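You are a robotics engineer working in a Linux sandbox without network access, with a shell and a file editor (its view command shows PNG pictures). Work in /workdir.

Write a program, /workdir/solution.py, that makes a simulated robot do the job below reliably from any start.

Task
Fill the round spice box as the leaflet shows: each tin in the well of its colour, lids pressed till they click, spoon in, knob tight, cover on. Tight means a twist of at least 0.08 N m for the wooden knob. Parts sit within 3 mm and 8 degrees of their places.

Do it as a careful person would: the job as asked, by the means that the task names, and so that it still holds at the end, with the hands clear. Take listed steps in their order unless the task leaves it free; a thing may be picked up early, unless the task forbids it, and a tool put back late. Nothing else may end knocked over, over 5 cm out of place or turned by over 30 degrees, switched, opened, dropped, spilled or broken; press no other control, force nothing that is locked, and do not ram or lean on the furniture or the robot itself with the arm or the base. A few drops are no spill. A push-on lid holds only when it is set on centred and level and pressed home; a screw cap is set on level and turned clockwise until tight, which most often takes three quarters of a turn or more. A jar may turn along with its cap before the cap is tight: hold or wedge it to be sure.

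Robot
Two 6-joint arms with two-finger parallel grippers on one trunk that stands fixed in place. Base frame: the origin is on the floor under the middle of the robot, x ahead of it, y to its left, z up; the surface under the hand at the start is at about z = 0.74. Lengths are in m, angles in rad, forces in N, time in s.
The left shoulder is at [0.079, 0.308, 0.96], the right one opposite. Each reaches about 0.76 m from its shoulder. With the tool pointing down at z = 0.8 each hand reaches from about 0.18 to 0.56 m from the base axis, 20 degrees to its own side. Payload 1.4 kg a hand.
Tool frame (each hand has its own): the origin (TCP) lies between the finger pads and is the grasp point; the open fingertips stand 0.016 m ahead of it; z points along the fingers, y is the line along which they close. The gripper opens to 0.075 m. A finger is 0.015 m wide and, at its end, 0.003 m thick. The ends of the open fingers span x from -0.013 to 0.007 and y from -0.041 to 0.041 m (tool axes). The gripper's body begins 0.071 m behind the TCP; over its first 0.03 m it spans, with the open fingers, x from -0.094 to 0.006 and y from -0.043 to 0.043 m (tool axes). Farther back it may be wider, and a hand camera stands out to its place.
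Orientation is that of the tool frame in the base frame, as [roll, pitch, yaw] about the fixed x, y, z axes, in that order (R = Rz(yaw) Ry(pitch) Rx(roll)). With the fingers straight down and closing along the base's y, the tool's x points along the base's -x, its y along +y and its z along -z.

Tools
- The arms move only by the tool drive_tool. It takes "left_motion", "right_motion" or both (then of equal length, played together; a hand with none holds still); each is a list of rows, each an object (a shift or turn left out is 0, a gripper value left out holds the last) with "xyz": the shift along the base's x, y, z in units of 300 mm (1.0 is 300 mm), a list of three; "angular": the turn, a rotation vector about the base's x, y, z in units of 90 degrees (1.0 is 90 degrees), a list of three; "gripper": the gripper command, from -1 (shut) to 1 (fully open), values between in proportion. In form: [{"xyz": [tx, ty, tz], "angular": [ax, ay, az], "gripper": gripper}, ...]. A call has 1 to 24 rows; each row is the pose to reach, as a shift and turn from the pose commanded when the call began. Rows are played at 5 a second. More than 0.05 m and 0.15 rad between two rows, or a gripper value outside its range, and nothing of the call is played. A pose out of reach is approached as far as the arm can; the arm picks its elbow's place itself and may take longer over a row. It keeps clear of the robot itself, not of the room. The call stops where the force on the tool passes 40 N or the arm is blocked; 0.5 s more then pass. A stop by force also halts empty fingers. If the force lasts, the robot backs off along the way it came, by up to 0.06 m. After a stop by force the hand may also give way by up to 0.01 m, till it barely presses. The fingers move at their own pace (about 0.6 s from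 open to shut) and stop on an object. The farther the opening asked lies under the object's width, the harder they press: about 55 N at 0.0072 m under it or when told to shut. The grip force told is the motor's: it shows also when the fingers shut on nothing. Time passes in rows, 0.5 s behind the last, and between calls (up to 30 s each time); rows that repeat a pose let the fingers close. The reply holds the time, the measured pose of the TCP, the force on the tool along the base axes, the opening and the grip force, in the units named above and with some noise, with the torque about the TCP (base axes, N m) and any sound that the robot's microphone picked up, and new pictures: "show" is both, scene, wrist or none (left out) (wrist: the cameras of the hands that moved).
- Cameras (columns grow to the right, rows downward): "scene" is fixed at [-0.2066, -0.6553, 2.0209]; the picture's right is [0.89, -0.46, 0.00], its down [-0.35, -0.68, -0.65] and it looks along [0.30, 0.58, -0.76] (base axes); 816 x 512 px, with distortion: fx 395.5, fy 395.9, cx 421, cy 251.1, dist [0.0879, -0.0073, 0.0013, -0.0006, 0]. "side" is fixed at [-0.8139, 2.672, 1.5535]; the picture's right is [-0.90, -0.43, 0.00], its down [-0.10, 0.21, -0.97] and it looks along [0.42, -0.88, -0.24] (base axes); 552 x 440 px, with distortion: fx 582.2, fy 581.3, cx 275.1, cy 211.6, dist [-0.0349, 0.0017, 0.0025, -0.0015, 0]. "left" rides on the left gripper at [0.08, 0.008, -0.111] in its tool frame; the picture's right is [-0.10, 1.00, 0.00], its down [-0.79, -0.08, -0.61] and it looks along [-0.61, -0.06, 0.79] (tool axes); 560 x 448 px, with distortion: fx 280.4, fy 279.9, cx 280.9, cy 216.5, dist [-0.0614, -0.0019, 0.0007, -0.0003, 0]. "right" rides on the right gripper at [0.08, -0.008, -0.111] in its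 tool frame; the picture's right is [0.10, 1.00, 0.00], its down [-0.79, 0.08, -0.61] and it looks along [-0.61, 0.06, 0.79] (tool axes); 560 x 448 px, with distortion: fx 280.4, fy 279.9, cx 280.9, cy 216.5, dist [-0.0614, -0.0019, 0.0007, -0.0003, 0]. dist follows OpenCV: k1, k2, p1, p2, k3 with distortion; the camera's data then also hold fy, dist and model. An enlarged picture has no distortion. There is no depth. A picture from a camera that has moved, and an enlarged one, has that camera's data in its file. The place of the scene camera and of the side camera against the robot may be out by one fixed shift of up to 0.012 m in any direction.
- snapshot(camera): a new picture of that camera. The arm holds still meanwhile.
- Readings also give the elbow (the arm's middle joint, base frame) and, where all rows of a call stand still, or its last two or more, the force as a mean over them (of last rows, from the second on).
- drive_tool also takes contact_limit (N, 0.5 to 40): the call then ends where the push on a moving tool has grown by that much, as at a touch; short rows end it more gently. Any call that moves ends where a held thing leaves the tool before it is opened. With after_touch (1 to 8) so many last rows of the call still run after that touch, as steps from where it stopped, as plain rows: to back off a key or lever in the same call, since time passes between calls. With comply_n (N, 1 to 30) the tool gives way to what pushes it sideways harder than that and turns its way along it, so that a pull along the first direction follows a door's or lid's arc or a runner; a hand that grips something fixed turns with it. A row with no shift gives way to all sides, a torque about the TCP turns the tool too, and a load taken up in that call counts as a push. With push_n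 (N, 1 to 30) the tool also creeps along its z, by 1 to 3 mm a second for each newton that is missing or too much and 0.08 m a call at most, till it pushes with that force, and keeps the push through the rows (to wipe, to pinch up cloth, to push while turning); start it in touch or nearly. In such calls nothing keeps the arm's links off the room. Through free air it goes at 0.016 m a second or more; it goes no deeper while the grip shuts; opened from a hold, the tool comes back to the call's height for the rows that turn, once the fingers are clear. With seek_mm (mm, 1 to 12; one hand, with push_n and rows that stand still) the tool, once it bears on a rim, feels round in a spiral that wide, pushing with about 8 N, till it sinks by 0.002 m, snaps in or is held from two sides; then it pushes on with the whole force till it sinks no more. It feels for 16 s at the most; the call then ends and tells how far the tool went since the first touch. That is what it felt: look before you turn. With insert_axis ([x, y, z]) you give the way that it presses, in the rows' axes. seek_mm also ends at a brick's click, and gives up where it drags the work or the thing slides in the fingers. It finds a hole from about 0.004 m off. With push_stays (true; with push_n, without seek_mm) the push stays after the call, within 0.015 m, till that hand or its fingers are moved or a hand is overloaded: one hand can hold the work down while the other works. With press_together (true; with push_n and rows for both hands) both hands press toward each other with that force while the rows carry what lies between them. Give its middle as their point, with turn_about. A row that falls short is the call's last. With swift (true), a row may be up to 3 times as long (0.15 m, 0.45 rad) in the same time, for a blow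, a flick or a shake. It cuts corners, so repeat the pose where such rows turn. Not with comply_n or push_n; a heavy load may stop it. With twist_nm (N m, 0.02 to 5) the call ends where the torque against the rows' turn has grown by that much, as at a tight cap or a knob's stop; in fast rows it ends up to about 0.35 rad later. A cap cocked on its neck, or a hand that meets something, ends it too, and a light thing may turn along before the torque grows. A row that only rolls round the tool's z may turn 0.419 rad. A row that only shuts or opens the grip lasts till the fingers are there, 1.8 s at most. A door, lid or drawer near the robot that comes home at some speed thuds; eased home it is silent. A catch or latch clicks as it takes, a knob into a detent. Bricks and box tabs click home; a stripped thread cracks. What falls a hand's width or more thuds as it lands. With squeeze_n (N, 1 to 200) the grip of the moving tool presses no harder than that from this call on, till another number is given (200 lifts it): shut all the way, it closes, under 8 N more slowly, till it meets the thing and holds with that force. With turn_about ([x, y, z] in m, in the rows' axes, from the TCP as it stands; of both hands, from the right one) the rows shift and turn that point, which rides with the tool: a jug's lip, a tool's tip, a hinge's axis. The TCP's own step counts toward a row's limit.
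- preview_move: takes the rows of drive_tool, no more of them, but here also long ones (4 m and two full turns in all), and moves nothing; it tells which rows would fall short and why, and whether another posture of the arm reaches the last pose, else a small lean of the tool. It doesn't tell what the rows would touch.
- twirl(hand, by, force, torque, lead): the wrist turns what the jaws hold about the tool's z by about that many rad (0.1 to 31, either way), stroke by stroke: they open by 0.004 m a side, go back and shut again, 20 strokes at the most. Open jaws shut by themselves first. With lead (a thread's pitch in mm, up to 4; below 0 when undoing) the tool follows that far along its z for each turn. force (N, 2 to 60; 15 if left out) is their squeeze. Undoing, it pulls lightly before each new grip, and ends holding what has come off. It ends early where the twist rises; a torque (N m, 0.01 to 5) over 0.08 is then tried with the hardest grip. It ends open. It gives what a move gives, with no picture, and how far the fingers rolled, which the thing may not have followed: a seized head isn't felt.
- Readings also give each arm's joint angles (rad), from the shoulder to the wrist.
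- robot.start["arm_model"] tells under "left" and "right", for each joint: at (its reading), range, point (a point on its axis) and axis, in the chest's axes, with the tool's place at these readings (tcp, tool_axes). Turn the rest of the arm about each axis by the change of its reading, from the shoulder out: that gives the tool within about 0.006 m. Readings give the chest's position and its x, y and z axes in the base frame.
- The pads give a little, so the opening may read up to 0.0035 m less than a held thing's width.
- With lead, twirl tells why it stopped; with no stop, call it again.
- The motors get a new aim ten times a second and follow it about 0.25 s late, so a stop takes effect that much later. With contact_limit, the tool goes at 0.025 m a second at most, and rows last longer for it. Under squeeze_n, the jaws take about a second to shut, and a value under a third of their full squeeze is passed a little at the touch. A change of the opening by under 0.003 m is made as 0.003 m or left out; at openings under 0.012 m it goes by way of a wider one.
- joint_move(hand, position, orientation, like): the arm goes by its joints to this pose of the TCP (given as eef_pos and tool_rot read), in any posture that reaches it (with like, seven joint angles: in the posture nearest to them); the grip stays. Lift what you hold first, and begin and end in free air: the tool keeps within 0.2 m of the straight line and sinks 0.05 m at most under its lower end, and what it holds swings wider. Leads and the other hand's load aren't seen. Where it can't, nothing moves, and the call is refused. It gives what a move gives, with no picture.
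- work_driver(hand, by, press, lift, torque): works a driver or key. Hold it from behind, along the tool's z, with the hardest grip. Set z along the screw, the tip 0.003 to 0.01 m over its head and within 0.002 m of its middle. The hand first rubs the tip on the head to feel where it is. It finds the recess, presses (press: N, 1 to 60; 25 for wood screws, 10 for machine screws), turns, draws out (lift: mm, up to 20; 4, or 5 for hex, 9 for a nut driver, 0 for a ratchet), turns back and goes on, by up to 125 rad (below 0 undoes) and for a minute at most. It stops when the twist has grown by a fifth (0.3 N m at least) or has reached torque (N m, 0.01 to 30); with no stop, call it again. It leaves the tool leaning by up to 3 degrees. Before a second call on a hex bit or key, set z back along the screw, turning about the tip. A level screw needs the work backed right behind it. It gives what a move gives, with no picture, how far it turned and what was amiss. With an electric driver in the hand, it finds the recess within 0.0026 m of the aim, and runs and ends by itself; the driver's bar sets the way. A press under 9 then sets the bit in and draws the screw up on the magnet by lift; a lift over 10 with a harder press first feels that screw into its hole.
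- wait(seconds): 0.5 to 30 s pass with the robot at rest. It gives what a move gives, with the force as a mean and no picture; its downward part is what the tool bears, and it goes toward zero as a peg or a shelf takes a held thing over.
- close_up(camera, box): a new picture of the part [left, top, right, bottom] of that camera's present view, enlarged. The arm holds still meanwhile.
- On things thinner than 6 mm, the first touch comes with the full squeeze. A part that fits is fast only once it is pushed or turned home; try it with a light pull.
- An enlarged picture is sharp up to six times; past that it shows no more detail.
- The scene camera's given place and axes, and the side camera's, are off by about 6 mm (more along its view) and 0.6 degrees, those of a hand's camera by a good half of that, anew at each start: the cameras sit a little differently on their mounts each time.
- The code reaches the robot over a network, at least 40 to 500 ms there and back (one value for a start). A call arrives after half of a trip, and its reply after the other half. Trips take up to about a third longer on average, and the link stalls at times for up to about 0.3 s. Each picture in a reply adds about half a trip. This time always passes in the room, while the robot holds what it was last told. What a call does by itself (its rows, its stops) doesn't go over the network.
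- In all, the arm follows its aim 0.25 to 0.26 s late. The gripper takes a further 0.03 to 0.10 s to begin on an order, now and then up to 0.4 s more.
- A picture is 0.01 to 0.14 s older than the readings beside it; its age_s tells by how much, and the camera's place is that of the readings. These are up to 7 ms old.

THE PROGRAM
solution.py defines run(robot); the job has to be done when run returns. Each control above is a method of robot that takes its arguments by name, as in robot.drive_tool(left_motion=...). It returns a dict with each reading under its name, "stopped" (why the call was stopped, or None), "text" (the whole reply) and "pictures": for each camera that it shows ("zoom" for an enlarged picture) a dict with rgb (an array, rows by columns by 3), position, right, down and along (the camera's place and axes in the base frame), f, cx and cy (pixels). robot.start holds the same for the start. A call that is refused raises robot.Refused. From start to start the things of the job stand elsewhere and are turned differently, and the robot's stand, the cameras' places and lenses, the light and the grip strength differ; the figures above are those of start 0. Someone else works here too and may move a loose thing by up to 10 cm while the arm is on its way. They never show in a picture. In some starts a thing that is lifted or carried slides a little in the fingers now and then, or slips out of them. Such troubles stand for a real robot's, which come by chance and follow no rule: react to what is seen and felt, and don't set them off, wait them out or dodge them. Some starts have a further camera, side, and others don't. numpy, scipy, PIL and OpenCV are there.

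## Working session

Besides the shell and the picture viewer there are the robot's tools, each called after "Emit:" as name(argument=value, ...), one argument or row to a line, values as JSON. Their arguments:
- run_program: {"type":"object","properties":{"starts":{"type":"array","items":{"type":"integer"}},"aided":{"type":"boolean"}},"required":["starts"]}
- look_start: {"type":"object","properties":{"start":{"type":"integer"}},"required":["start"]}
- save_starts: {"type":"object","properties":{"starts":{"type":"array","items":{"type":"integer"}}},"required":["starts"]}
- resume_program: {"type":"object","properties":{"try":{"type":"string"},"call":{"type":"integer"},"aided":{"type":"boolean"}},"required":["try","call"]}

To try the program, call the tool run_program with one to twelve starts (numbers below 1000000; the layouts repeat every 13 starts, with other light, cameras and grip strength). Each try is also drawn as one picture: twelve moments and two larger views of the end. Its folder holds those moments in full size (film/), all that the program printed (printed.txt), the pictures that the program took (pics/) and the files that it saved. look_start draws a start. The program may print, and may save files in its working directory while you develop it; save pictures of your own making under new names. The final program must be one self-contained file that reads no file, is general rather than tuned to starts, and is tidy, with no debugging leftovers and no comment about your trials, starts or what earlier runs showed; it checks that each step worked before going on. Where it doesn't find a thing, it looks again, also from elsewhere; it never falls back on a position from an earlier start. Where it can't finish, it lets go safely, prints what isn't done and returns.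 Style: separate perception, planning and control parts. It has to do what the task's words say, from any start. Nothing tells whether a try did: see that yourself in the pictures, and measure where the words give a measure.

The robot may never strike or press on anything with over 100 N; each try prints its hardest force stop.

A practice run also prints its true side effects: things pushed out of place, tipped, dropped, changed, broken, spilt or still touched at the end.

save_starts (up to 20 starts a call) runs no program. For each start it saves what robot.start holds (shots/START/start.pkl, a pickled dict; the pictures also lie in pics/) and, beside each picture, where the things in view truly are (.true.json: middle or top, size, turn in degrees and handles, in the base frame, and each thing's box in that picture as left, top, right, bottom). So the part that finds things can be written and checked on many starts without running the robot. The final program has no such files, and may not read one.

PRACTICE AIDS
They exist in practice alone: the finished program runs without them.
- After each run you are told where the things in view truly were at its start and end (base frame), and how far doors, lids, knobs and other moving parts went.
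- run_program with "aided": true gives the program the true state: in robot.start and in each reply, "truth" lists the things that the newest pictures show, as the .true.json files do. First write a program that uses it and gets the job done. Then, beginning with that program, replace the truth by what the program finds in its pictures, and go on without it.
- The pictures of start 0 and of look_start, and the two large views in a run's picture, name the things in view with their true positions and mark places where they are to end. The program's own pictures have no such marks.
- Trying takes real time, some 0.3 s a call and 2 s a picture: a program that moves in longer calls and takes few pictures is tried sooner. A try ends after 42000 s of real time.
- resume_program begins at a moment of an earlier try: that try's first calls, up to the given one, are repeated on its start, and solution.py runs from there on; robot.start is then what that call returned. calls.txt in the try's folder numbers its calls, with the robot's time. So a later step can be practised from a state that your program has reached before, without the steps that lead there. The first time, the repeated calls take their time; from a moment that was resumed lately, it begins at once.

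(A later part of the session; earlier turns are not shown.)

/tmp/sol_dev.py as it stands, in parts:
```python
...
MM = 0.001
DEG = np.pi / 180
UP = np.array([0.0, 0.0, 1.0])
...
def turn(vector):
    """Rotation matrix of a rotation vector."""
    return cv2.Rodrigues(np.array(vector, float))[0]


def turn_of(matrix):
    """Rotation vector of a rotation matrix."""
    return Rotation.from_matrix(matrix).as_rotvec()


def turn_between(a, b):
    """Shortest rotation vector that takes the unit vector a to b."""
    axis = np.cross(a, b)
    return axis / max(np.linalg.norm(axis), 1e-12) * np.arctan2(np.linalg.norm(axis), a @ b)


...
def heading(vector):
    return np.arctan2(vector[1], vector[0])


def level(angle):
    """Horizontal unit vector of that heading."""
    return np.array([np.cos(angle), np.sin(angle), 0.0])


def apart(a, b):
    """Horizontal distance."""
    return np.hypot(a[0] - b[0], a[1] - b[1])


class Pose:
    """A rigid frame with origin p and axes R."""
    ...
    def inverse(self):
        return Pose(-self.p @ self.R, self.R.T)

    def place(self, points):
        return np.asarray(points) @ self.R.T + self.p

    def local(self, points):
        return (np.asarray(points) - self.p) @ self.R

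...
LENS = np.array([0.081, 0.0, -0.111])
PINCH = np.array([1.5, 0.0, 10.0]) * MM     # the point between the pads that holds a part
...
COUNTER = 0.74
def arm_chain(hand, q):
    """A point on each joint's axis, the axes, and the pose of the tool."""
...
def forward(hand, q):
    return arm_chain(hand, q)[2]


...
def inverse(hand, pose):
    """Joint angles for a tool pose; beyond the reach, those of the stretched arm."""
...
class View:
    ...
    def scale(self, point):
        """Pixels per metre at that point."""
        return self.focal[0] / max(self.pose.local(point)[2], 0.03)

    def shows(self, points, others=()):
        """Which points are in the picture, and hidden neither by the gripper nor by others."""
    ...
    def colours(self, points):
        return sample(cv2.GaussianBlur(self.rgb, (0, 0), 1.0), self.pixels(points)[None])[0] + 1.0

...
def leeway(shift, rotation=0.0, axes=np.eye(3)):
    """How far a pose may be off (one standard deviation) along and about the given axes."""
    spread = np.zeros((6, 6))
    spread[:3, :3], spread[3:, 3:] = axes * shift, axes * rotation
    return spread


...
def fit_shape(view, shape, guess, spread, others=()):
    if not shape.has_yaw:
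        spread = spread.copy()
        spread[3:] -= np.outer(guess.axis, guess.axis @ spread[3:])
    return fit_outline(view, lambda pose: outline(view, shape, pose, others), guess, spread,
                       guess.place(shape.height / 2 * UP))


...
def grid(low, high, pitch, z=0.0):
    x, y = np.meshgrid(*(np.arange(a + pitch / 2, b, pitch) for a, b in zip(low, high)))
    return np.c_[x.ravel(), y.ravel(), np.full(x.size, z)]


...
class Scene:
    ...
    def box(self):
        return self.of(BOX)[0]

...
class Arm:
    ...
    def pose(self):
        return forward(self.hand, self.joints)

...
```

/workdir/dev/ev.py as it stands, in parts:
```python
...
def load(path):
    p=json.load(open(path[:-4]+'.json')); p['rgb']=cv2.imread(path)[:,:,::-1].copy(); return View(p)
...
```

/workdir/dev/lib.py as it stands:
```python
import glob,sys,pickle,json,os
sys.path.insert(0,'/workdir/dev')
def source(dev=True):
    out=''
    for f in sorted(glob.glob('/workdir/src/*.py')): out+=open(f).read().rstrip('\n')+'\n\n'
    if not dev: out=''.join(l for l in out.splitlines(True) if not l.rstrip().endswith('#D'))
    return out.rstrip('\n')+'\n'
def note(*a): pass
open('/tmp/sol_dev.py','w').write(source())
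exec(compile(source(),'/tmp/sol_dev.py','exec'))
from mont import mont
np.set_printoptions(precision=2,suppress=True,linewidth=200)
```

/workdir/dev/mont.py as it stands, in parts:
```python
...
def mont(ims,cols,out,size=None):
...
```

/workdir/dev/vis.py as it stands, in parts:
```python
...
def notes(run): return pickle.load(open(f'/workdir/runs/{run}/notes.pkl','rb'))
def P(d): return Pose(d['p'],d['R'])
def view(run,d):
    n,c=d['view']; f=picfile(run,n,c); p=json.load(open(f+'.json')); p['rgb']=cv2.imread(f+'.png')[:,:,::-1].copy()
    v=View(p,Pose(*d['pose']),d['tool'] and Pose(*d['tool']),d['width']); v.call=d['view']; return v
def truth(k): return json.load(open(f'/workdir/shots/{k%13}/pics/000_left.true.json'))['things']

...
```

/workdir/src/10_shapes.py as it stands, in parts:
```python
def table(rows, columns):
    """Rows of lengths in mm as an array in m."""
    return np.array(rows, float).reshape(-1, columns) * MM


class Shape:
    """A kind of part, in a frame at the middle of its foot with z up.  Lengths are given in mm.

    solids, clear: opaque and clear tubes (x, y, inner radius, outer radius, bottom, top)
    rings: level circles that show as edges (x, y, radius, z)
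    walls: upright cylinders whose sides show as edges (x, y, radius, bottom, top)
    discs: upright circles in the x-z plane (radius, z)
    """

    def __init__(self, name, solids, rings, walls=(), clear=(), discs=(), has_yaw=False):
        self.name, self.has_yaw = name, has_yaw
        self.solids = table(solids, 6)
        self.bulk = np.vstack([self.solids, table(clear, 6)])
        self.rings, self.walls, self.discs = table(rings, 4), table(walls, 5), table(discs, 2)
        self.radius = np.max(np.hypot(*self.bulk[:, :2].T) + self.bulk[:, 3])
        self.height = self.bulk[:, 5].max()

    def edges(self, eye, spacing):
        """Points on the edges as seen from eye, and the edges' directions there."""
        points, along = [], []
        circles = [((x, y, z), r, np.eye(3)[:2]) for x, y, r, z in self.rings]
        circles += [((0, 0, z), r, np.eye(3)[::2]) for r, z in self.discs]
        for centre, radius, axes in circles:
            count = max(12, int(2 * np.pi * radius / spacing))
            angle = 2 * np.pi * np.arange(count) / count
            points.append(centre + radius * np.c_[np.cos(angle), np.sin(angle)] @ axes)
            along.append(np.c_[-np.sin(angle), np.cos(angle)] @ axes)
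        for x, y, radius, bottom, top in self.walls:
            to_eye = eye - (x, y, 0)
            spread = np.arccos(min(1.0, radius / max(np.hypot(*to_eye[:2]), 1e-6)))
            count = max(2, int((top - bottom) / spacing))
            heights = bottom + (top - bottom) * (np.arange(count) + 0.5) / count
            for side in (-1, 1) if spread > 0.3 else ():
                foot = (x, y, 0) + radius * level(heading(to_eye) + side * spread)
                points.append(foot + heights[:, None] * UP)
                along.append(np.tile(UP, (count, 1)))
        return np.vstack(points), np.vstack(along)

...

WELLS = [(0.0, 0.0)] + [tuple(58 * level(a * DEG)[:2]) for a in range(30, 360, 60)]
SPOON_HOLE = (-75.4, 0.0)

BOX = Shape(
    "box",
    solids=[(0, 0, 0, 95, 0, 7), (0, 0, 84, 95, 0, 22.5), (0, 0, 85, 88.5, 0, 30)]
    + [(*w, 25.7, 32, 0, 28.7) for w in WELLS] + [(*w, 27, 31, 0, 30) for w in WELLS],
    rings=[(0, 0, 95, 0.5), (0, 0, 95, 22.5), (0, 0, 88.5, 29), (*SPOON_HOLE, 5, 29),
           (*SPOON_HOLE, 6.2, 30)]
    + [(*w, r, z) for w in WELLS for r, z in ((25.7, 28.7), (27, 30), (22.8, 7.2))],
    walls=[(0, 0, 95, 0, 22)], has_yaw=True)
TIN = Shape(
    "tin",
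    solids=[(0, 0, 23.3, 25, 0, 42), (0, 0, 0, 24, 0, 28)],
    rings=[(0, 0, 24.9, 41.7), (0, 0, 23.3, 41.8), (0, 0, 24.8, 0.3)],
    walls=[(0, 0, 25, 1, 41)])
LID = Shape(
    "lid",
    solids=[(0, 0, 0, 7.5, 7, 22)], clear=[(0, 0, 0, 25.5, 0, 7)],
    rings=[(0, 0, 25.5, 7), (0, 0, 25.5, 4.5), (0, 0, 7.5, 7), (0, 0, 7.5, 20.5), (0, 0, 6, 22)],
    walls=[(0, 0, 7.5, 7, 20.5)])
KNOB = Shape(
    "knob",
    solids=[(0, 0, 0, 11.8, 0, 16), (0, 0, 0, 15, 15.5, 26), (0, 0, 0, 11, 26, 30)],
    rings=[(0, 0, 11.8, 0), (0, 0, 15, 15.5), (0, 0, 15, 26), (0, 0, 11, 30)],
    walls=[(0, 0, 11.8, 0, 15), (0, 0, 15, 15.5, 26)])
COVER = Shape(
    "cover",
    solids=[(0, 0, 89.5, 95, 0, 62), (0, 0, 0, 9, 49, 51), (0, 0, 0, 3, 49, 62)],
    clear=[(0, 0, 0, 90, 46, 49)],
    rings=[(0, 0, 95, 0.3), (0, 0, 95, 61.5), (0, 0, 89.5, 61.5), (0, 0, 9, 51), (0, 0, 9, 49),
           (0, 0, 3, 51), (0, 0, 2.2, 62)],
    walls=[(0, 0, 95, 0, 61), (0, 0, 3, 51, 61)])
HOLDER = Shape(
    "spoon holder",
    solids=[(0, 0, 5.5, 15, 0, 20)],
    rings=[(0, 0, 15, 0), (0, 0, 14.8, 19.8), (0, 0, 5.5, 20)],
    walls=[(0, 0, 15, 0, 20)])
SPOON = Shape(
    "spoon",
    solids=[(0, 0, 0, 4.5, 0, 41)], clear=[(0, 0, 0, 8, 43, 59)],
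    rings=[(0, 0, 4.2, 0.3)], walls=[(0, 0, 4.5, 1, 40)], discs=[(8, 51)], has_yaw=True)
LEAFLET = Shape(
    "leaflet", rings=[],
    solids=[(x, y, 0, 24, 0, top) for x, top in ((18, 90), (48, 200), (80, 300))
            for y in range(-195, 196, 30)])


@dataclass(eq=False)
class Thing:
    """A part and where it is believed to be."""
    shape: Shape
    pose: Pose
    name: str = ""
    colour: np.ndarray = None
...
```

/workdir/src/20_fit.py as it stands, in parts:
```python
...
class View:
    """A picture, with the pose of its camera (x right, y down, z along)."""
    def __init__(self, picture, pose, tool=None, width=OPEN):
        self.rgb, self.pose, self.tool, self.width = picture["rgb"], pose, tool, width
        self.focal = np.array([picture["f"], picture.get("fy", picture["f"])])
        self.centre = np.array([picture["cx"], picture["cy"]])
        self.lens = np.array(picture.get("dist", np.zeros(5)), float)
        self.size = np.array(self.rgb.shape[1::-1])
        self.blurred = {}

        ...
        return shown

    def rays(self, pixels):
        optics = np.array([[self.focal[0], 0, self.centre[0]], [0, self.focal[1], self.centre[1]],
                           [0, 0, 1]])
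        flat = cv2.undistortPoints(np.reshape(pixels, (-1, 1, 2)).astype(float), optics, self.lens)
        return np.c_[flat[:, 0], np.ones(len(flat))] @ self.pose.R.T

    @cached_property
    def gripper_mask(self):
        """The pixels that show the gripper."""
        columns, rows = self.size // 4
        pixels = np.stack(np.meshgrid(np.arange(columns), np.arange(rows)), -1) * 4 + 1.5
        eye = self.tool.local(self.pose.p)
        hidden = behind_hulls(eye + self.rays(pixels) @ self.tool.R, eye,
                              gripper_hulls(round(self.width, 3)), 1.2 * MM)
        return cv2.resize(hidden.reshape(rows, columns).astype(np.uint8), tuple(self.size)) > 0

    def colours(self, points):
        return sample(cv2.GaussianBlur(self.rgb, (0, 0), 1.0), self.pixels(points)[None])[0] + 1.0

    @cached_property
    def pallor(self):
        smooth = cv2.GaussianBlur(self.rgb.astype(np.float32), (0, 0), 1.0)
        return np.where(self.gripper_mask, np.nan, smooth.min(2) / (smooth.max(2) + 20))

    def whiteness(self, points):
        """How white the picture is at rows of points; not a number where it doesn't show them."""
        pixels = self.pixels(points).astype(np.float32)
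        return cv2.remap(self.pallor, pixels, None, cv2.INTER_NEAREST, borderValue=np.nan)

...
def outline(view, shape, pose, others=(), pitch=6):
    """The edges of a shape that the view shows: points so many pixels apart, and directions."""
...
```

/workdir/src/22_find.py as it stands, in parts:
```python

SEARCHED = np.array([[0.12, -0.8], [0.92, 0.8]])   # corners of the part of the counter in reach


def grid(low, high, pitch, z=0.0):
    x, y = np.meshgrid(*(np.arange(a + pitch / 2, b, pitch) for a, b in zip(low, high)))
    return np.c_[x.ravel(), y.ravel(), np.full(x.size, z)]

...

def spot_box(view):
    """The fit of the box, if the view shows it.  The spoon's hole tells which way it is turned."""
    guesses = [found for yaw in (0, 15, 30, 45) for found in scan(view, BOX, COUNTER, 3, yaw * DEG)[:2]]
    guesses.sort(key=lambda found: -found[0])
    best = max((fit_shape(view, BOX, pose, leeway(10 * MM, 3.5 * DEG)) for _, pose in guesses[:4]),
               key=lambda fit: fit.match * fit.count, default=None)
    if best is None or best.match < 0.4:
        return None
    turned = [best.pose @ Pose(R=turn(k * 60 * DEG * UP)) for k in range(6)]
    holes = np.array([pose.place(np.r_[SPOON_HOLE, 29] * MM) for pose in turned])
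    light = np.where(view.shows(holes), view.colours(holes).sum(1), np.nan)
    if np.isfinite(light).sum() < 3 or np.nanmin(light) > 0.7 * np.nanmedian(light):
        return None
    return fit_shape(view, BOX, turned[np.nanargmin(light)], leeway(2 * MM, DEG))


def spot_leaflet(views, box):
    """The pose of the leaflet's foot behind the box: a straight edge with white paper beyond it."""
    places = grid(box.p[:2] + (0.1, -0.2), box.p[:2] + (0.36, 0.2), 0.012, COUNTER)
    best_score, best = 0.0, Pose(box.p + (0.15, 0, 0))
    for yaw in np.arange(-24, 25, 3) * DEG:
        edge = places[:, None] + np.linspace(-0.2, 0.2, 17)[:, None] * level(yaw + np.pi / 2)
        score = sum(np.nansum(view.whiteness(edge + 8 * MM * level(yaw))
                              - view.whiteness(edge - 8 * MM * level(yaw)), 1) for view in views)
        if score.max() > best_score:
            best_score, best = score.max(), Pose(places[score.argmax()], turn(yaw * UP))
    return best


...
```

```bash
cd /workdir && python - <<'E'
s=open('src/10_shapes.py').read()
a=s.index('WELLS = '); b=s.index('LEAFLET = Shape')
s=s[:a]+'''WELLS = [(0.0, 0.0)] + [tuple(58 * level(a * DEG)[:2]) for a in range(30, 360, 60)]
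SPOON_HOLE = (-75.5, 0.0)

BOX = Shape(
    "box",
    solids=[(0, 0, 0, 94.5, 0, 6), (0, 0, 84, 95, 0, 22), (0, 0, 85, 88.5, 0, 29.7)]
    + [(*w, 25.5, 32, 0, 28.5) for w in WELLS] + [(*w, 27, 31, 0, 30) for w in WELLS],
    rings=[(0, 0, 94.4, 0), (0, 0, 94.8, 21.9), (0, 0, 88.55, 21.95), (0, 0, 88.45, 29.65),
           (*SPOON_HOLE, 5, 28.5), (*SPOON_HOLE, 6.6, 30)]
    + [(*w, r, z) for w in WELLS for r, z in ((25.45, 28.45), (27, 30), (23, 6.3))],
    walls=[(0, 0, 95, 0, 22)], has_yaw=True)
TIN = Shape(
    "tin",
    solids=[(0, 0, 23.2, 25, 0, 41.8), (0, 0, 0, 24, 0, 28)],
    rings=[(0, 0, 24.6, 41.8), (0, 0, 23.2, 41.85), (0, 0, 24.95, 0.7)],
    walls=[(0, 0, 25, 1, 41)])
LID = Shape(
    "lid",
    solids=[(0, 0, 0, 7.5, 8, 20.5), (0, 0, 0, 6, 8, 22)], clear=[(0, 0, 0, 25.5, 0, 8)],
    rings=[(0, 0, 25.5, 8), (0, 0, 25.5, 5), (0, 0, 20.5, 0), (0, 0, 7.5, 8.05),
           (0, 0, 7.47, 20.45), (0, 0, 6, 22)],
    walls=[(0, 0, 7.45, 8, 20.5)])
KNOB = Shape(
    "knob",
    solids=[(0, 0, 0, 11.6, 0, 16), (0, 0, 0, 15, 15.8, 26), (0, 0, 0, 11, 26, 30)],
    rings=[(0, 0, 11.5, 0.2), (0, 0, 15, 15.9), (0, 0, 15, 25.9), (0, 0, 11, 30)],
    walls=[(0, 0, 11.6, 0, 15), (0, 0, 15, 16, 26)])
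COVER = Shape(
    "cover",
    solids=[(0, 0, 91.2, 95, 0, 49.5), (0, 0, 0, 9, 49.5, 50.7), (0, 0, 0, 2.7, 49.5, 61.7)],
    clear=[(0, 0, 0, 91, 46, 49.5)],
    rings=[(0, 0, 95, 0.3), (0, 0, 94.8, 49.4), (0, 0, 91.2, 49.7), (0, 0, 89.8, 0.6),
           (0, 0, 8.95, 50.7), (0, 0, 3, 51.1), (0, 0, 1.9, 61.7)],
    walls=[(0, 0, 95, 0, 49), (0, 0, 2.95, 51, 61)])
HOLDER = Shape(
    "spoon holder",
    solids=[(0, 0, 5.3, 15, 0, 19.8), (0, 0, 0, 4.5, 0, 50)],
    rings=[(0, 0, 15, 0), (0, 0, 14.7, 19.9), (0, 0, 5.2, 19.6)],
    walls=[(0, 0, 15, 0, 20)])
SPOON = Shape(
    "spoon",
    solids=[(0, 0, 0, 4.5, 0, 42.5)], clear=[(0, 0, 0, 8, 42.5, 59)],
    rings=[(0, 0, 4.2, 0.3)], walls=[(0, 0, 4.5, 1, 42)], discs=[(8.2, 1.8, 50.4)], has_yaw=True)
'''+s[b:]
s=s.replace("discs: upright circles in the x-z plane (radius, z)","discs: upright circles that face along y (radius, y, z)")
s=s.replace("table(discs, 2)","table(discs, 3)").replace("circles += [((0, 0, z), r, np.eye(3)[::2]) for r, z in self.discs]","circles += [((0, y, z), r, np.eye(3)[::2]) for r, y, z in self.discs]")
s=s.replace('''            for y in range(-195, 196, 30)])
''','''            for y in range(-195, 196, 30)])

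# Where parts belong, each in the frame of what takes it.
WELL_SEATS = [Pose(np.r_[well, 6] * MM) for well in WELLS]
LID_SEAT = Pose(37 * MM * UP)
SPOON_SEAT = Pose(np.r_[SPOON_HOLE, 6] * MM, turn(90 * DEG * UP))
KNOB_SEAT = Pose(51 * MM * UP)
COVER_SEAT = Pose(22 * MM * UP)
''')
open('src/10_shapes.py','w').write(s)
E
cat > /tmp/t9.py <<'E'
import sys; sys.path.insert(0,'/workdir/dev')
from vis import *
R=pickle.load(open('/tmp/cand.pkl','rb')); D={}; err={}
def tin_colour(view, pose):
    facing = heading(pose.local(view.pose.p))
    rim = np.array([25 * MM * level(facing + a) + z * UP for a in np.linspace(-1, 1, 9) for z in np.arange(6, 40, 4) * MM])
    points=pose.place(rim); points=points[view.shows(points)]
    return np.median(view.colours(points), 0) if len(points)>10 else None
for run,n,f in R:
    T=truth(int(run.split('start')[1])); best=max(f,key=lambda k:f[k]['match'])
    if f[best]['match']<0.62: continue
    p=P(f[best]); t=min(T,key=lambda t:apart(t['centre'],p.p))
    if best in('tin','lid') and best in t['name'] and apart(t['centre'],p.p)<0.03: err.setdefault((run,n[3],best),[]).append((p.p-t['centre']+[0,0,t['size'][2]/2+(best=='lid')*0.001])/MM)
    if best=='tin':
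        c=tin_colour(view(run,n[2]),p)
        if c is not None: D.setdefault(t['name'][:5],[]).append(c)
for k,e in sorted(err.items()): print(k,len(e),np.mean(e,0),np.std(e,0))
def feat(c): l=np.log(np.array(c)+8); return np.c_[l[:,0]-l[:,1],l[:,1]-l[:,2],l.mean(1)]
for k,c in D.items(): F=feat(c); print(k,len(c),np.median(c,0),F.min(0),F.max(0))
W=[]
for run in ('012_start2','012_start8','012_start12'):
  for n in notes(run):
    if n[1]=='calibrate':
        v=view(run,n[2]); box=Thing(BOX,P(n[3])); row=[]
        for seat in WELL_SEATS:
            pts=grid((-.022,-.022),(.022,.022),.003,0.0008); pts=(box.pose@seat).place(pts[np.hypot(*pts[:,:2].T)<.021]); pts=pts[v.shows(pts,[box])]
            row.append(np.median(v.colours(pts),0) if len(pts)>40 else [np.nan]*3)
        W.append(row)
W=np.array(W)
for i in range(7): c=W[:,i][np.isfinite(W[:,i,0])]; F=feat(c); print(i,len(c),np.median(c,0),F.min(0),F.max(0))
E
python /tmp/t9.py
```

```text
('012_start12', 'left', 'lid') 13 [-7.59  2.99 -1.1 ] [6.7  1.55 2.17]
('012_start12', 'left', 'tin') 37 [-10.36   7.24  -7.03] [5.41 3.79 2.52]
('012_start12', 'right', 'lid') 16 [0.95 1.34 2.71] [2.98 2.25 2.36]
('012_start12', 'right', 'tin') 8 [-2.39  6.92 -0.46] [4.84 7.54 4.19]
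('012_start2', 'left', 'lid') 22 [ 0.5   4.99 -2.08] [4.23 2.06 2.17]
('012_start2', 'left', 'tin') 57 [-1.68  8.34 -5.27] [4.51 1.83 2.77]
('012_start2', 'right', 'lid') 14 [3.   4.41 1.02] [2.5  2.36 1.89]
('012_start2', 'right', 'tin') 21 [ 0.75  9.77 -1.76] [2.15 2.26 3.64]
('012_start8', 'left', 'lid') 20 [-0.06  7.94 -1.01] [3.41 3.16 2.83]
('012_start8', 'left', 'tin') 37 [ 1.48  8.4  -2.98] [1.52 2.74 2.19]
('012_start8', 'right', 'lid') 6 [2.1  2.8  0.91] [4.26 3.46 1.75]
('012_start8', 'right', 'tin') 10 [ 0.6   4.64 -2.21] [2.44 3.29 1.77]
chili 19 [145.  46.  26.] [0.66 0.41 3.82] [1.13 0.62 4.5 ]
coria 22 [51.  65.5 86.5] [-0.3  -0.36  4.01] [-0.1  -0.15  4.56]
musta 30 [53.  39.5 25. ] [0.16 0.19 3.48] [0.26 0.44 4.11]
mint  33 [50. 70. 29.] [-0.43  0.66  3.6 ] [-0.09  0.88  4.35]
turme 27 [157.  98.  17.] [0.33 1.2  4.08] [0.46 1.71 4.57]
salt  22 [157.  132.  103.5] [0.11 0.18 4.58] [0.27 0.35 5.17]
cumin 18 [149.25  66.5   17.  ] [0.53 0.72 3.98] [0.87 1.6  4.84]
0 11 [114.   87.5  31. ] [0.23 0.51 4.06] [0.35 0.98 4.57]
1 7 [44. 64. 38.] [-0.47  0.4   3.75] [-0.19  0.55  4.24]
2 18 [142.   75.5  40. ] [0.51 0.34 4.05] [0.74 0.85 4.56]
3 30 [43.75 38.   37.  ] [ 0.02 -0.07  3.56] [0.22 0.12 4.24]
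4 23 [46. 62. 91.] [-0.36 -0.47  3.84] [-0.06 -0.16  4.54]
5 15 [107.  40.  36.] [0.53 0.02 3.72] [1.02 0.22 4.47]
6 7 [105.  91.  83.] [0.05 0.06 4.36] [0.16 0.16 4.8 ]
```

```bash
cd /workdir && cat > /tmp/t10.py <<'E'
import sys; sys.path.insert(0,'/workdir/dev')
from vis import *
R=pickle.load(open('/tmp/cand.pkl','rb')); S=[]
for run in ('012_start2','012_start8','012_start12'):
    N=notes(run); k=int(run.split('start')[1]); T=truth(k); C=[n for n in N if n[1]=='calibrate']; E=C[-1][5]
    box=Pose(np.r_[T[0]['centre'][:2],.74],turn((T[0]['yaw']+90)*DEG*UP))
    for n in C:
        h,q,seen=n[4]; v=view(run,n[2]); f=fit_shape(v,BOX,P(n[3]),leeway(2*MM,.5*DEG))
        S.append((k,h,'box' if f.count>800 else 'box0',q,P(seen)@P(n[3]).inverse()@f.pose,box))
    for r,n,f in R:
        if r!=run: continue
        best=max(f,key=lambda k:f[k]['match'])
        if best!='tin' or f[best]['match']<0.8: continue
        v=view(run,n[2]); h=n[3]
        if v.scale(f[best]['p'])<2500: continue
        p=fit_shape(v,TIN,P(f[best]),leeway(3*MM,1.5*DEG)).pose; t=min(T,key=lambda t:apart(t['centre'],p.p))
        S.append((k,h,'tin',inverse(h,v.tool)-E[h][0],P(E[h][1]).inverse()@v.tool.inverse()@p,Pose(np.r_[t['centre'][:2],t['foot_top_z'][0]])))
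pickle.dump([(k,h,w,q,(s.p,s.R),(t.p,t.R)) for k,h,w,q,s,t in S],open('/tmp/sight.pkl','wb'))
E
python /tmp/t10.py; cat > /tmp/t11.py <<'E'
import sys; sys.path.insert(0,'/workdir/dev')
from vis import *
S=[(k,h,w,q,Pose(*s),Pose(*t)) for k,h,w,q,s,t in pickle.load(open('/tmp/sight.pkl','rb'))]
arms=sorted({s[:2] for s in S}); print(len(S))
def grav(h,q):
    pts,ax,tool=arm_chain(h,q); com=tool.place([-0.04,0,-0.1]); return -np.cross(ax,com-pts)[:,2]
def res(x,sp,raw=False):
    y=x*sp; g=y[-10:]; out=[]
    for k,h,w,q,s,t in S:
        a=y[12*arms.index((k,h)):][:12]
        s2=Pose(LENS+(s.p-LENS)*(1+(g[6] if w=='tin' else g[7])),s.R)
        f=forward(h,q+a[:6]+g[:6]*grav(h,q))@Pose(PINCH-turn(a[6:9])@PINCH+a[9:],turn(a[6:9]))@s2
        out.append(np.r_[(f.p-t.p)/MM,(turn_of(f.R@t.R.T) if w!='tin' else turn_between(UP,f.axis))/DEG/(0.3 if w!='tin' else 1)]*(0.3 if w=='box0' else 1))
    return np.array(out) if raw else np.r_[np.ravel(out),x]
for name,ct,gs in (('base',1e-9,[1e-9]*10),('scale',1e-9,[1e-9]*6+[.01]*2+[1e-9]*2),('sag',1e-9,[1e-9]+[.1]*5+[.01]*2+[1e-9]*2),('sag+t',.003,[1e-9]+[.1]*5+[.01]*2+[1e-9]*2)):
    sp=np.r_[np.tile(np.r_[[2*DEG]*6,[.4*DEG]*3,[ct]*3],len(arms)),gs]
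    x=least_squares(res,np.zeros(len(sp)),args=(sp,),max_nfev=6).x; r=res(x,sp,True); y=x*sp; w=np.array([s[2] for s in S])
    print(name,'box',r[w=='box'].std(0),'tin',r[w=='tin'].std(0),'sag',y[-10:-4]/DEG,'scale%',y[-4:-2]*100)
    if name in('sag+t','base'):
        for i,a in enumerate(arms): print('  ',a,y[12*i:12*i+9]/DEG,y[12*i+9:12*i+12]/MM)
E
time python /tmp/t11.py
```

```text
189
base box [1.85 3.11 2.26 1.72 0.96 1.68] tin [2.22 2.68 1.5  0.46 0.3  0.  ] sag [ 0. -0.  0.  0.  0.  0.] scale% [0. 0.]
   (2, 'left') [ 0.87  0.77 -1.4   1.93  1.33 -1.5   0.02 -0.37  1.46] [-0.  0.  0.]
   (2, 'right') [-0.26 -0.4  -0.3  -0.03  0.07  1.04 -0.33  0.54  0.23] [ 0. -0. -0.]
   (8, 'left') [-1.14  0.47 -1.23  1.16 -2.94  0.09 -0.09  0.04  1.02] [-0. -0. -0.]
   (8, 'right') [ 0.01 -0.15 -0.12 -0.09  0.73  0.64  0.14 -0.    0.05] [ 0.  0. -0.]
   (12, 'left') [ 2.24  0.93 -0.83  2.37  2.44 -7.27  0.27 -0.73  0.99] [ 0. -0. -0.]
   (12, 'right') [ 0.15 -0.3  -0.04 -0.64  0.58  0.52 -0.09 -0.09  0.02] [-0.  0. -0.]
scale box [1.83 2.8  2.29 1.7  0.95 1.66] tin [2.24 2.66 1.5  0.45 0.3  0.  ] sag [ 0.  0. -0. -0.  0. -0.] scale% [ 0.08 -0.28]
sag box [1.73 2.36 2.1  1.37 0.86 1.71] tin [2.3  2.57 1.5  0.59 0.31 0.  ] sag [ 0.    1.54  4.28  2.95 10.45 -0.31] scale% [0.27 0.33]
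sag+t box [1.71 1.75 2.09 1.23 0.81 1.68] tin [2.03 2.64 1.35 0.49 0.16 0.  ] sag [-0.    1.44  4.98 -2.78 -0.2  -0.56] scale% [0.4  0.98]
   (2, 'left') [ 1.   -0.5  -0.94  0.58  1.26  0.02  0.06 -0.02  0.04] [-0.51 -2.54 -4.92]
   (2, 'right') [-0.18 -0.75 -1.54 -0.21  0.18  1.35 -0.19  0.31  0.05] [ 3.54 -0.01 -3.96]
   (8, 'left') [-1.02 -0.73 -1.6   0.45 -2.97  1.11 -0.1   0.19  0.07] [ 1.89 -1.84 -1.35]
   (8, 'right') [ 0.09 -0.96 -0.38 -0.97  0.8   0.68  0.24  0.01  0.03] [ 0.87 -0.1  -5.2 ]
   (12, 'left') [ 2.3  -0.01  0.69  0.06  2.38 -5.93  0.21 -0.37 -0.21] [ -4.18  -2.17 -12.43]
   (12, 'right') [ 0.28 -0.36 -1.31 -0.87  0.69  0.65  0.06 -0.44  0.03] [ 2.51 -0.23 -5.67]
real	1m5.200s
user	1m7.340s
sys	0m0.072s
```

```bash
cd /workdir && cat > /tmp/t12.py <<'E'
import sys; sys.path.insert(0,'/workdir/dev')
from vis import *
S=[(k,h,w,q,Pose(*s),Pose(*t)) for k,h,w,q,s,t in pickle.load(open('/tmp/sight.pkl','rb'))]
for key in ((2,'left'),(12,'left')):
    A=[s for s in S if s[:2]==key and s[2]!='box0']
    def res(x,raw=False):
        a=x*sp; out=[]
        for k,h,w,q,s,t in A:
            f=forward(h,q+a[:6])@Pose(PINCH-turn(a[6:9])@PINCH,turn(a[6:9]))@s; f=Pose(a[9:12]+f.p,f.R)
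            out.append(np.r_[(f.p-t.p)/MM,(turn_of(f.R@t.R.T)-[0,0,a[12]] if w!='tin' else turn_between(UP,f.axis))/DEG/(0.3 if w!='tin' else 1)])
        return np.array(out) if raw else np.r_[np.ravel(out),x]
    sp=np.r_[[2*DEG]*6,[.4*DEG]*3,[5*MM]*3,.3*DEG]
    x=least_squares(res,np.zeros(13)).x; r=res(x,True); print(key,(x*sp)[:9]/DEG,(x*sp)[9:12]/MM)
    last=None
    for s,e in zip(A,r):
        if key[0]==2 or s[2]=='box':print('  ',s[2],(s[3]/DEG).round() if last is None or not np.allclose(last,s[3]) else '',s[5].p[:2],e.round(1)); last=s[3]
E
python /tmp/t12.py
```

```text
(2, 'left') [ 0.57  0.73 -0.98  1.95  1.36 -1.35 -0.05 -0.46  1.26] [3.71 2.2  2.21]
   box [-41.  50.  61.  39.  -1.  -1.] [ 0.53 -0.09] [ 0.2 -1.5  2.6 -1.9  1.2 -0.7]
   box [-41.  24. 102.  14.  -1.   0.] [ 0.53 -0.09] [ 1.2 -2.5  3.7 -2.   1.5  0.4]
   box [-32.  11. 110.  26.  26.  37.] [ 0.53 -0.09] [ 0.1 -2.5  3.8 -2.4  2.2  0.3]
   box [-50.  11. 109.  27. -27. -36.] [ 0.53 -0.09] [ 1.3 -0.7  1.8  0.2  1.6 -0.1]
   box [-59.  54.  48.  75. -41. -88.] [ 0.53 -0.09] [0.  2.5 2.1 1.1 2.2 0.1]
   box [-22.  54.  49.  75.  39.  88.] [ 0.53 -0.09] [-3.2 -0.2  3.4 -2.5  3.5  0.9]
   tin [-41.  -2. 106.  74.   0.  -0.] [0.47 0.25] [ 0.4 -0.6  1.  -0.2  0.7  0. ]
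   tin  [0.56 0.32] [ 1.3 -0.1 -0.6 -0.1  0.7  0. ]
   tin  [0.56 0.23] [ 0.8 -0.6  0.1 -0.1  0.7  0. ]
   tin  [0.64 0.18] [ 1.5 -1.  -0.7 -0.1  0.6  0. ]
   tin  [0.47 0.25] [ 0.7 -0.5  0.7 -0.2  0.7  0. ]
   tin  [0.56 0.32] [ 1.3 -0.2 -0.7 -0.1  0.7  0. ]
   tin  [0.56 0.23] [ 0.9 -0.7  0.  -0.2  0.7  0. ]
   tin [-46.  27.  70.  74.  -1.   0.] [0.64 0.18] [-0.2 -1.  -3.6 -0.5  0.8  0. ]
   tin  [0.56 0.15] [-0.8 -1.3 -2.1 -0.5  0.8  0. ]
   tin  [0.64 0.18] [-0.2 -1.  -3.5 -0.5  0.8  0. ]
   tin  [0.56 0.15] [-0.7 -1.3 -2.2 -0.5  0.8  0. ]
   tin [-16.  32.  62.  77.  -1.   0.] [0.64 0.18] [ 0.6 -0.9 -1.2 -0.2  0.5  0. ]
   tin  [0.56 0.15] [-0.1 -0.8 -0.2 -0.   0.5  0. ]
   tin  [0.56 0.32] [ 0.1  0.1 -1.1 -0.1  0.5  0. ]
   tin  [0.56 0.23] [-0.1 -0.4 -0.6 -0.1  0.5  0. ]
   tin  [0.47 0.25] [-0.6 -0.3  0.1 -0.1  0.6  0. ]
   tin  [0.6 0.4] [-0.2 -0.4 -0.7 -0.2  0.4  0. ]
   tin  [0.64 0.18] [ 0.5 -0.9 -1.1 -0.3  0.5  0. ]
   tin  [0.56 0.15] [-0.  -0.8 -0.3 -0.   0.5  0. ]
   tin  [0.56 0.32] [-0.   0.  -0.8 -0.   0.5  0. ]
   tin  [0.6 0.4] [-0.3 -0.4 -0.6 -0.2  0.4  0. ]
   tin [11. 32. 62. 76. -1.  0.] [0.64 0.18] [ 0.6  0.5 -0.5  0.3  0.3 -0. ]
   tin  [0.56 0.23] [ 0.1  0.6  0.   0.2  0.4 -0. ]
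   tin  [0.56 0.32] [-0.2  1.1  0.6  0.2  0.4 -0. ]
   tin  [0.47 0.25] [-0.5  0.8  0.7  0.3  0.4 -0. ]
   tin  [0.6 0.4] [-0.3  1.1  0.9  0.2  0.4 -0. ]
   tin  [0.43 0.46] [-0.7  1.9  1.7 -0.   0.4  0. ]
   tin  [0.56 0.15] [ 0.1  0.4 -0.   0.2  0.4 -0. ]
   tin  [0.64 0.18] [ 0.3  0.8 -0.   0.3  0.3 -0. ]
   tin  [0.56 0.32] [-0.1  1.1  0.5  0.3  0.4 -0. ]
   tin  [0.56 0.15] [ 0.1  0.3 -0.1  0.2  0.4 -0. ]
   tin  [0.56 0.23] [-0.1  0.9  0.5  0.2  0.4 -0. ]
   tin  [0.6 0.4] [-0.2  1.1  0.8  0.2  0.4 -0. ]
   tin [34. 27. 70. 73. -1.  0.] [0.56 0.32] [ 1.5  0.6  0.1  0.4  0.2 -0. ]
   tin  [0.6 0.4] [ 0.9  0.7  0.9  0.2  0.4 -0. ]
   tin  [0.43 0.46] [ 0.4  1.5  1.8  0.3  0.5 -0. ]
   tin  [0.47 0.25] [ 1.1 -0.1  0.2  0.3  0.4 -0. ]
   tin  [0.56 0.32] [ 1.5  0.6  0.2  0.4  0.2 -0. ]
   tin  [0.6 0.4] [ 0.9  0.8  0.8  0.2  0.4 -0. ]
   tin [ 43.  -2. 106.  75.  -1.  -0.] [0.47 0.25] [-1.9 -1.3  0.2  0.3  0.7 -0. ]
   tin  [0.56 0.32] [-0.6 -1.4 -1.1  0.2  0.7 -0. ]
   tin  [0.6 0.4] [-1.3 -1.5 -0.6  0.1  0.7 -0. ]
   tin  [0.56 0.23] [-1.  -2.  -1.3  0.1  0.7 -0. ]
   tin  [0.47 0.25] [-1.7 -1.4  0.1  0.3  0.7 -0. ]
   tin  [0.56 0.32] [-0.4 -1.5 -1.2  0.1  0.7 -0. ]
   tin  [0.56 0.23] [-1.1 -1.9 -1.2  0.1  0.7 -0. ]
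   tin [ -1.  -9. 112.  75.  -0.   0.] [0.47 0.25] [-0.7  1.1  0.6  0.2  0.7 -0. ]
   tin  [0.56 0.32] [-0.   1.8 -0.9  0.2  0.8 -0. ]
   tin  [0.64 0.18] [ 0.8  1.1 -1.9  0.2  0.8 -0. ]
   tin  [0.56 0.23] [ 0.1  1.1 -0.8  0.1  0.8 -0. ]
   tin  [0.43 0.46] [-1.7  2.1  1.5  0.   0.8 -0. ]
   tin  [0.47 0.25] [-0.6  1.   0.5  0.2  0.7 -0. ]
   tin  [0.56 0.32] [ 0.4  1.7 -1.1  0.2  0.7 -0. ]
   tin  [0.64 0.18] [ 0.7  1.2 -1.7  0.1  0.7 -0. ]
   tin  [0.43 0.46] [-1.6  2.1  1.5  0.   0.8 -0. ]
   tin  [0.56 0.23] [ 0.5  1.  -1.2  0.   0.8 -0. ]
(12, 'left') [ 0.99  0.38  0.12  2.33  2.47 -7.33  0.07 -0.17  0.89] [11.05  8.51  3.24]
   box [-52.  43.  68.  47.  -2.   0.] [ 0.41 -0.1 ] [ 0.3 -2.3  4.6 -2.5  2.9 -0. ]
   box [-52.  19. 117.   2.  -2.   6.] [ 0.41 -0.1 ] [ 1.2 -1.5  4.8 -1.8  2.   0.4]
   box [-40.  -8. 128.  26.  26.  46.] [ 0.41 -0.1 ] [ 0.5 -1.4  4.1 -1.4  2.7  0.4]
   box [-21.  30.  80.  75.  38. 110.] [ 0.41 -0.1 ] [-2.8 -2.1  5.8 -2.8  4.1  1.2]
   box [-64.  -8. 128.  27. -30. -33.] [ 0.41 -0.1 ] [-0.2 -3.   3.6 -1.2  3.  -1. ]
   box [-83.  31.  79.  76. -41. -97.] [ 0.41 -0.1 ] [ 0.7 -0.2  4.1  0.1  3.3 -1.1]
```

```bash
cd /workdir && python - <<'E'
s=open('src/22_find.py').read()
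s=s.replace('''SEARCHED = np.array([[0.12, -0.8], [0.92, 0.8]])   # corners of the part of the counter in reach
''','''SEARCHED = np.array([[0.12, -0.8], [0.92, 0.8]])   # corners of the part of the counter in reach
SURE = 0.62                                         # the match from which a fit is believed
SPICES = {"turmeric": (145, 100, 25), "chili": (130, 44, 30), "salt": (140, 120, 100),
          "mint": (48, 68, 33), "cumin": (145, 70, 27), "mustard": (48, 39, 30),
          "coriander": (48, 64, 88)}
''')
s=s.replace('''def spot_box(view):''','''def fit_loose(view, shape, pose, others, shift=6 * MM):
    """Fits a part that stands near the pose.  A lid may lie askew on something."""
    fit = fit_shape(view, shape, pose, leeway(shift, (7 if shape is LID else 1) * DEG), others)
    return fit_shape(view, shape, fit.pose, leeway(1.5 * MM, 1.5 * DEG), others)


def identify(view, middle, shapes, others):
    """The part, of one of these shapes, that the view shows about that point."""
    best_match, best = SURE, None
    for shape in shapes:
        ray = middle - view.pose.p
        foot = ray * (COUNTER + 3 * MM + shape.height / 2 - view.pose.p[2]) / ray[2]
        fit = fit_loose(view, shape, Pose(view.pose.p + foot - shape.height / 2 * UP), others)
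        whole = outline(View(view.picture, view.pose), shape, fit.pose)[0]
        if fit.match > best_match and fit.count > max(40, 0.6 * len(whole)):
            best_match, best = fit.match, Thing(shape, fit.pose)
    if best is not None and best.shape is TIN:
        best.colour = tin_colour(view, best, others)
    return best if best is None or best.shape is not TIN or best.colour is not None else None


def tin_colour(view, tin, others):
    angles = np.linspace(0, 2 * np.pi, 40)
    wall = tin.pose.place([radius * MM * level(angle) + z * MM * UP for angle in angles
                           for radius, z in ((25.2, 8), (25.2, 14), (25.2, 34), (25.2, 38), (23, 38))])
    wall = wall[view.shows(wall, [tin, *others])]
    return np.median(view.colours(wall), 0) if len(wall) > 30 else None


def well_colours(views):
    """The colour of each well's floor, from views given with the box's pose in them."""
    floor = grid((-0.021, -0.021), (0.021, 0.021), 3 * MM, 0.8 * MM)
    floor = floor[np.hypot(*floor[:, :2].T) < 0.021]
    samples = [[np.full(3, 128.0)] for _ in WELL_SEATS]
    for view, pose in views:
        for found, seat in zip(samples, WELL_SEATS):
            points = (pose @ seat).place(floor)
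            found.extend(view.colours(points)[view.shows(points, [Thing(BOX, pose)])])
    return [np.median(found, 0) for found in samples]


def colour_gaps(colours, others):
    """Squared differences between colours, mostly by hue."""
    def traits(rgb):
        total = np.sum(rgb, 1, keepdims=True)
        return np.c_[np.diff(rgb, axis=1) / total, 0.08 * np.log(total)]

    return ((traits(np.array(colours))[:, None] - traits(np.array(others))) ** 2).sum(2)


def name_colours(colours):
    """A different spice for each colour."""
    return [list(SPICES)[k] for k in
            linear_sum_assignment(colour_gaps(colours, list(SPICES.values())))[1]]


def roughness(views, places):
    """How strong the edges are that the views show round each place; infinite if none shows it."""
    disc = np.array([radius * level(angle) for radius in (0.012, 0.024, 0.036)
                     for angle in np.linspace(0, 2 * np.pi, 12, endpoint=False)])
    spread = np.array([np.ptp(view.probe(view.warmth, places[:, None] + disc), axis=1)
                       for view in views])
    return np.ma.median(np.ma.masked_invalid(spread), 0).filled(np.inf)


def spot_box(view):''')
s=s.replace('''        score = sum(np.nansum(view.whiteness(edge + 8 * MM * level(yaw))
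                              - view.whiteness(edge - 8 * MM * level(yaw)), 1) for view in views)''','''        score = sum(np.nansum(view.probe(view.warmth, edge - 8 * MM * level(yaw))
                              - view.probe(view.warmth, edge + 8 * MM * level(yaw)), 1)
                    for view in views)''')
open('src/22_find.py','w').write(s)
s=open('src/20_fit.py').read()
a=s.index("    @cached_property\n    def pallor"); b=s.index("    @cached_property\n    def tone")
s=s[:a]+'''    @cached_property
    def warmth(self):
        """How far from white each pixel is; not a number on the gripper."""
        smooth = cv2.GaussianBlur(self.rgb.astype(np.float32), (0, 0), 1.0)
        return np.where(self.gripper_mask, np.nan, 1 - smooth.min(2) / (smooth.max(2) + 20))

    def probe(self, image, points):
        """An image's values at rows of points; not a number outside the picture."""
        pixels = self.pixels(points).astype(np.float32)
        return cv2.remap(image, pixels, None, cv2.INTER_NEAREST, borderValue=np.nan)

'''+s[b:]
s=s.replace('''        self.rgb, self.pose, self.tool, self.width = picture["rgb"], pose, tool, width
''','''        self.picture, self.pose, self.tool, self.width = picture, pose, tool, width
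        self.rgb = picture["rgb"]
''')
open('src/20_fit.py','w').write(s)
E
cat > /tmp/t13.py <<'E'
import sys; sys.path.insert(0,'/workdir/dev')
from vis import *
R=pickle.load(open('/tmp/cand.pkl','rb')); D={}; ims=[]
for run,n,f in R:
    T=truth(int(run.split('start')[1])); best=max(f,key=lambda k:f[k]['match'])
    if f[best]['match']<0.62 or best!='tin': continue
    p=P(f[best]); t=min(T,key=lambda t:apart(t['centre'],p.p)); c=tin_colour(view(run,n[2]),Thing(TIN,p),[])
    if c is not None: D.setdefault(t['name'].split()[0],[]).append(c)
for k,c in D.items(): g=np.sqrt(colour_gaps(c,list(SPICES.values()))); i=list(SPICES).index(k); print(k,len(c),np.median(c,0),'own max %.2f, margin min %.2f'%(g[:,i].max(),(np.delete(g,i,1).min(1)-g[:,i]).min()))
for run in ('012_start2','012_start8','012_start12'):
    N=notes(run); W=well_colours([(view(run,n[2]),P(n[3])) for n in N if n[1]=='calibrate'][:7]); print(name_colours(W))
    V=[view(run,n[2]) for n in N if n[1]=='look']; box=P([n for n in N if n[1]=='calibrate'][-1][6]); l=spot_leaflet(V,box); print(l.p,l.yaw/DEG)
    pl=grid((0.15,-0.7),(0.8,0.7),0.01,0.743); r=roughness(V,pl).reshape(140,65).T[::-1,::-1]
    ims.append(cv2.applyColorMap(cv2.resize(np.clip(np.nan_to_num(r,posinf=1)*1200,0,255).astype('uint8'),None,fx=3.6,fy=3.6,interpolation=0),cv2.COLORMAP_JET))
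mont(ims,3,'v/a.png')
E
python /tmp/t13.py
```

```text
chili 19 [143.  49.  30.] own max 0.15, margin min -0.09
coriander 22 [54.25 68.   89.  ] own max 0.10, margin min 0.02
mustard 30 [57.75 44.   30.  ] own max 0.08, margin min 0.03
mint 33 [53.5 71.  31. ] own max 0.09, margin min 0.11
turmeric 27 [165. 108.  19.] own max 0.06, margin min 0.09
salt 22 [156.5 131.5 107. ] own max 0.05, margin min 0.04
cumin 18 [152.    67.25  18.25] own max 0.14, margin min 0.04
['turmeric', 'mint', 'cumin', 'mustard', 'coriander', 'chili', 'salt']
[ 0.75 -0.08  0.74] 9.0
['turmeric', 'mint', 'cumin', 'mustard', 'coriander', 'chili', 'salt']
[0.69 0.01 0.74] 12.0
['turmeric', 'mint', 'cumin', 'mustard', 'coriander', 'chili', 'salt']
[ 0.6  -0.06  0.74] -6.0
```

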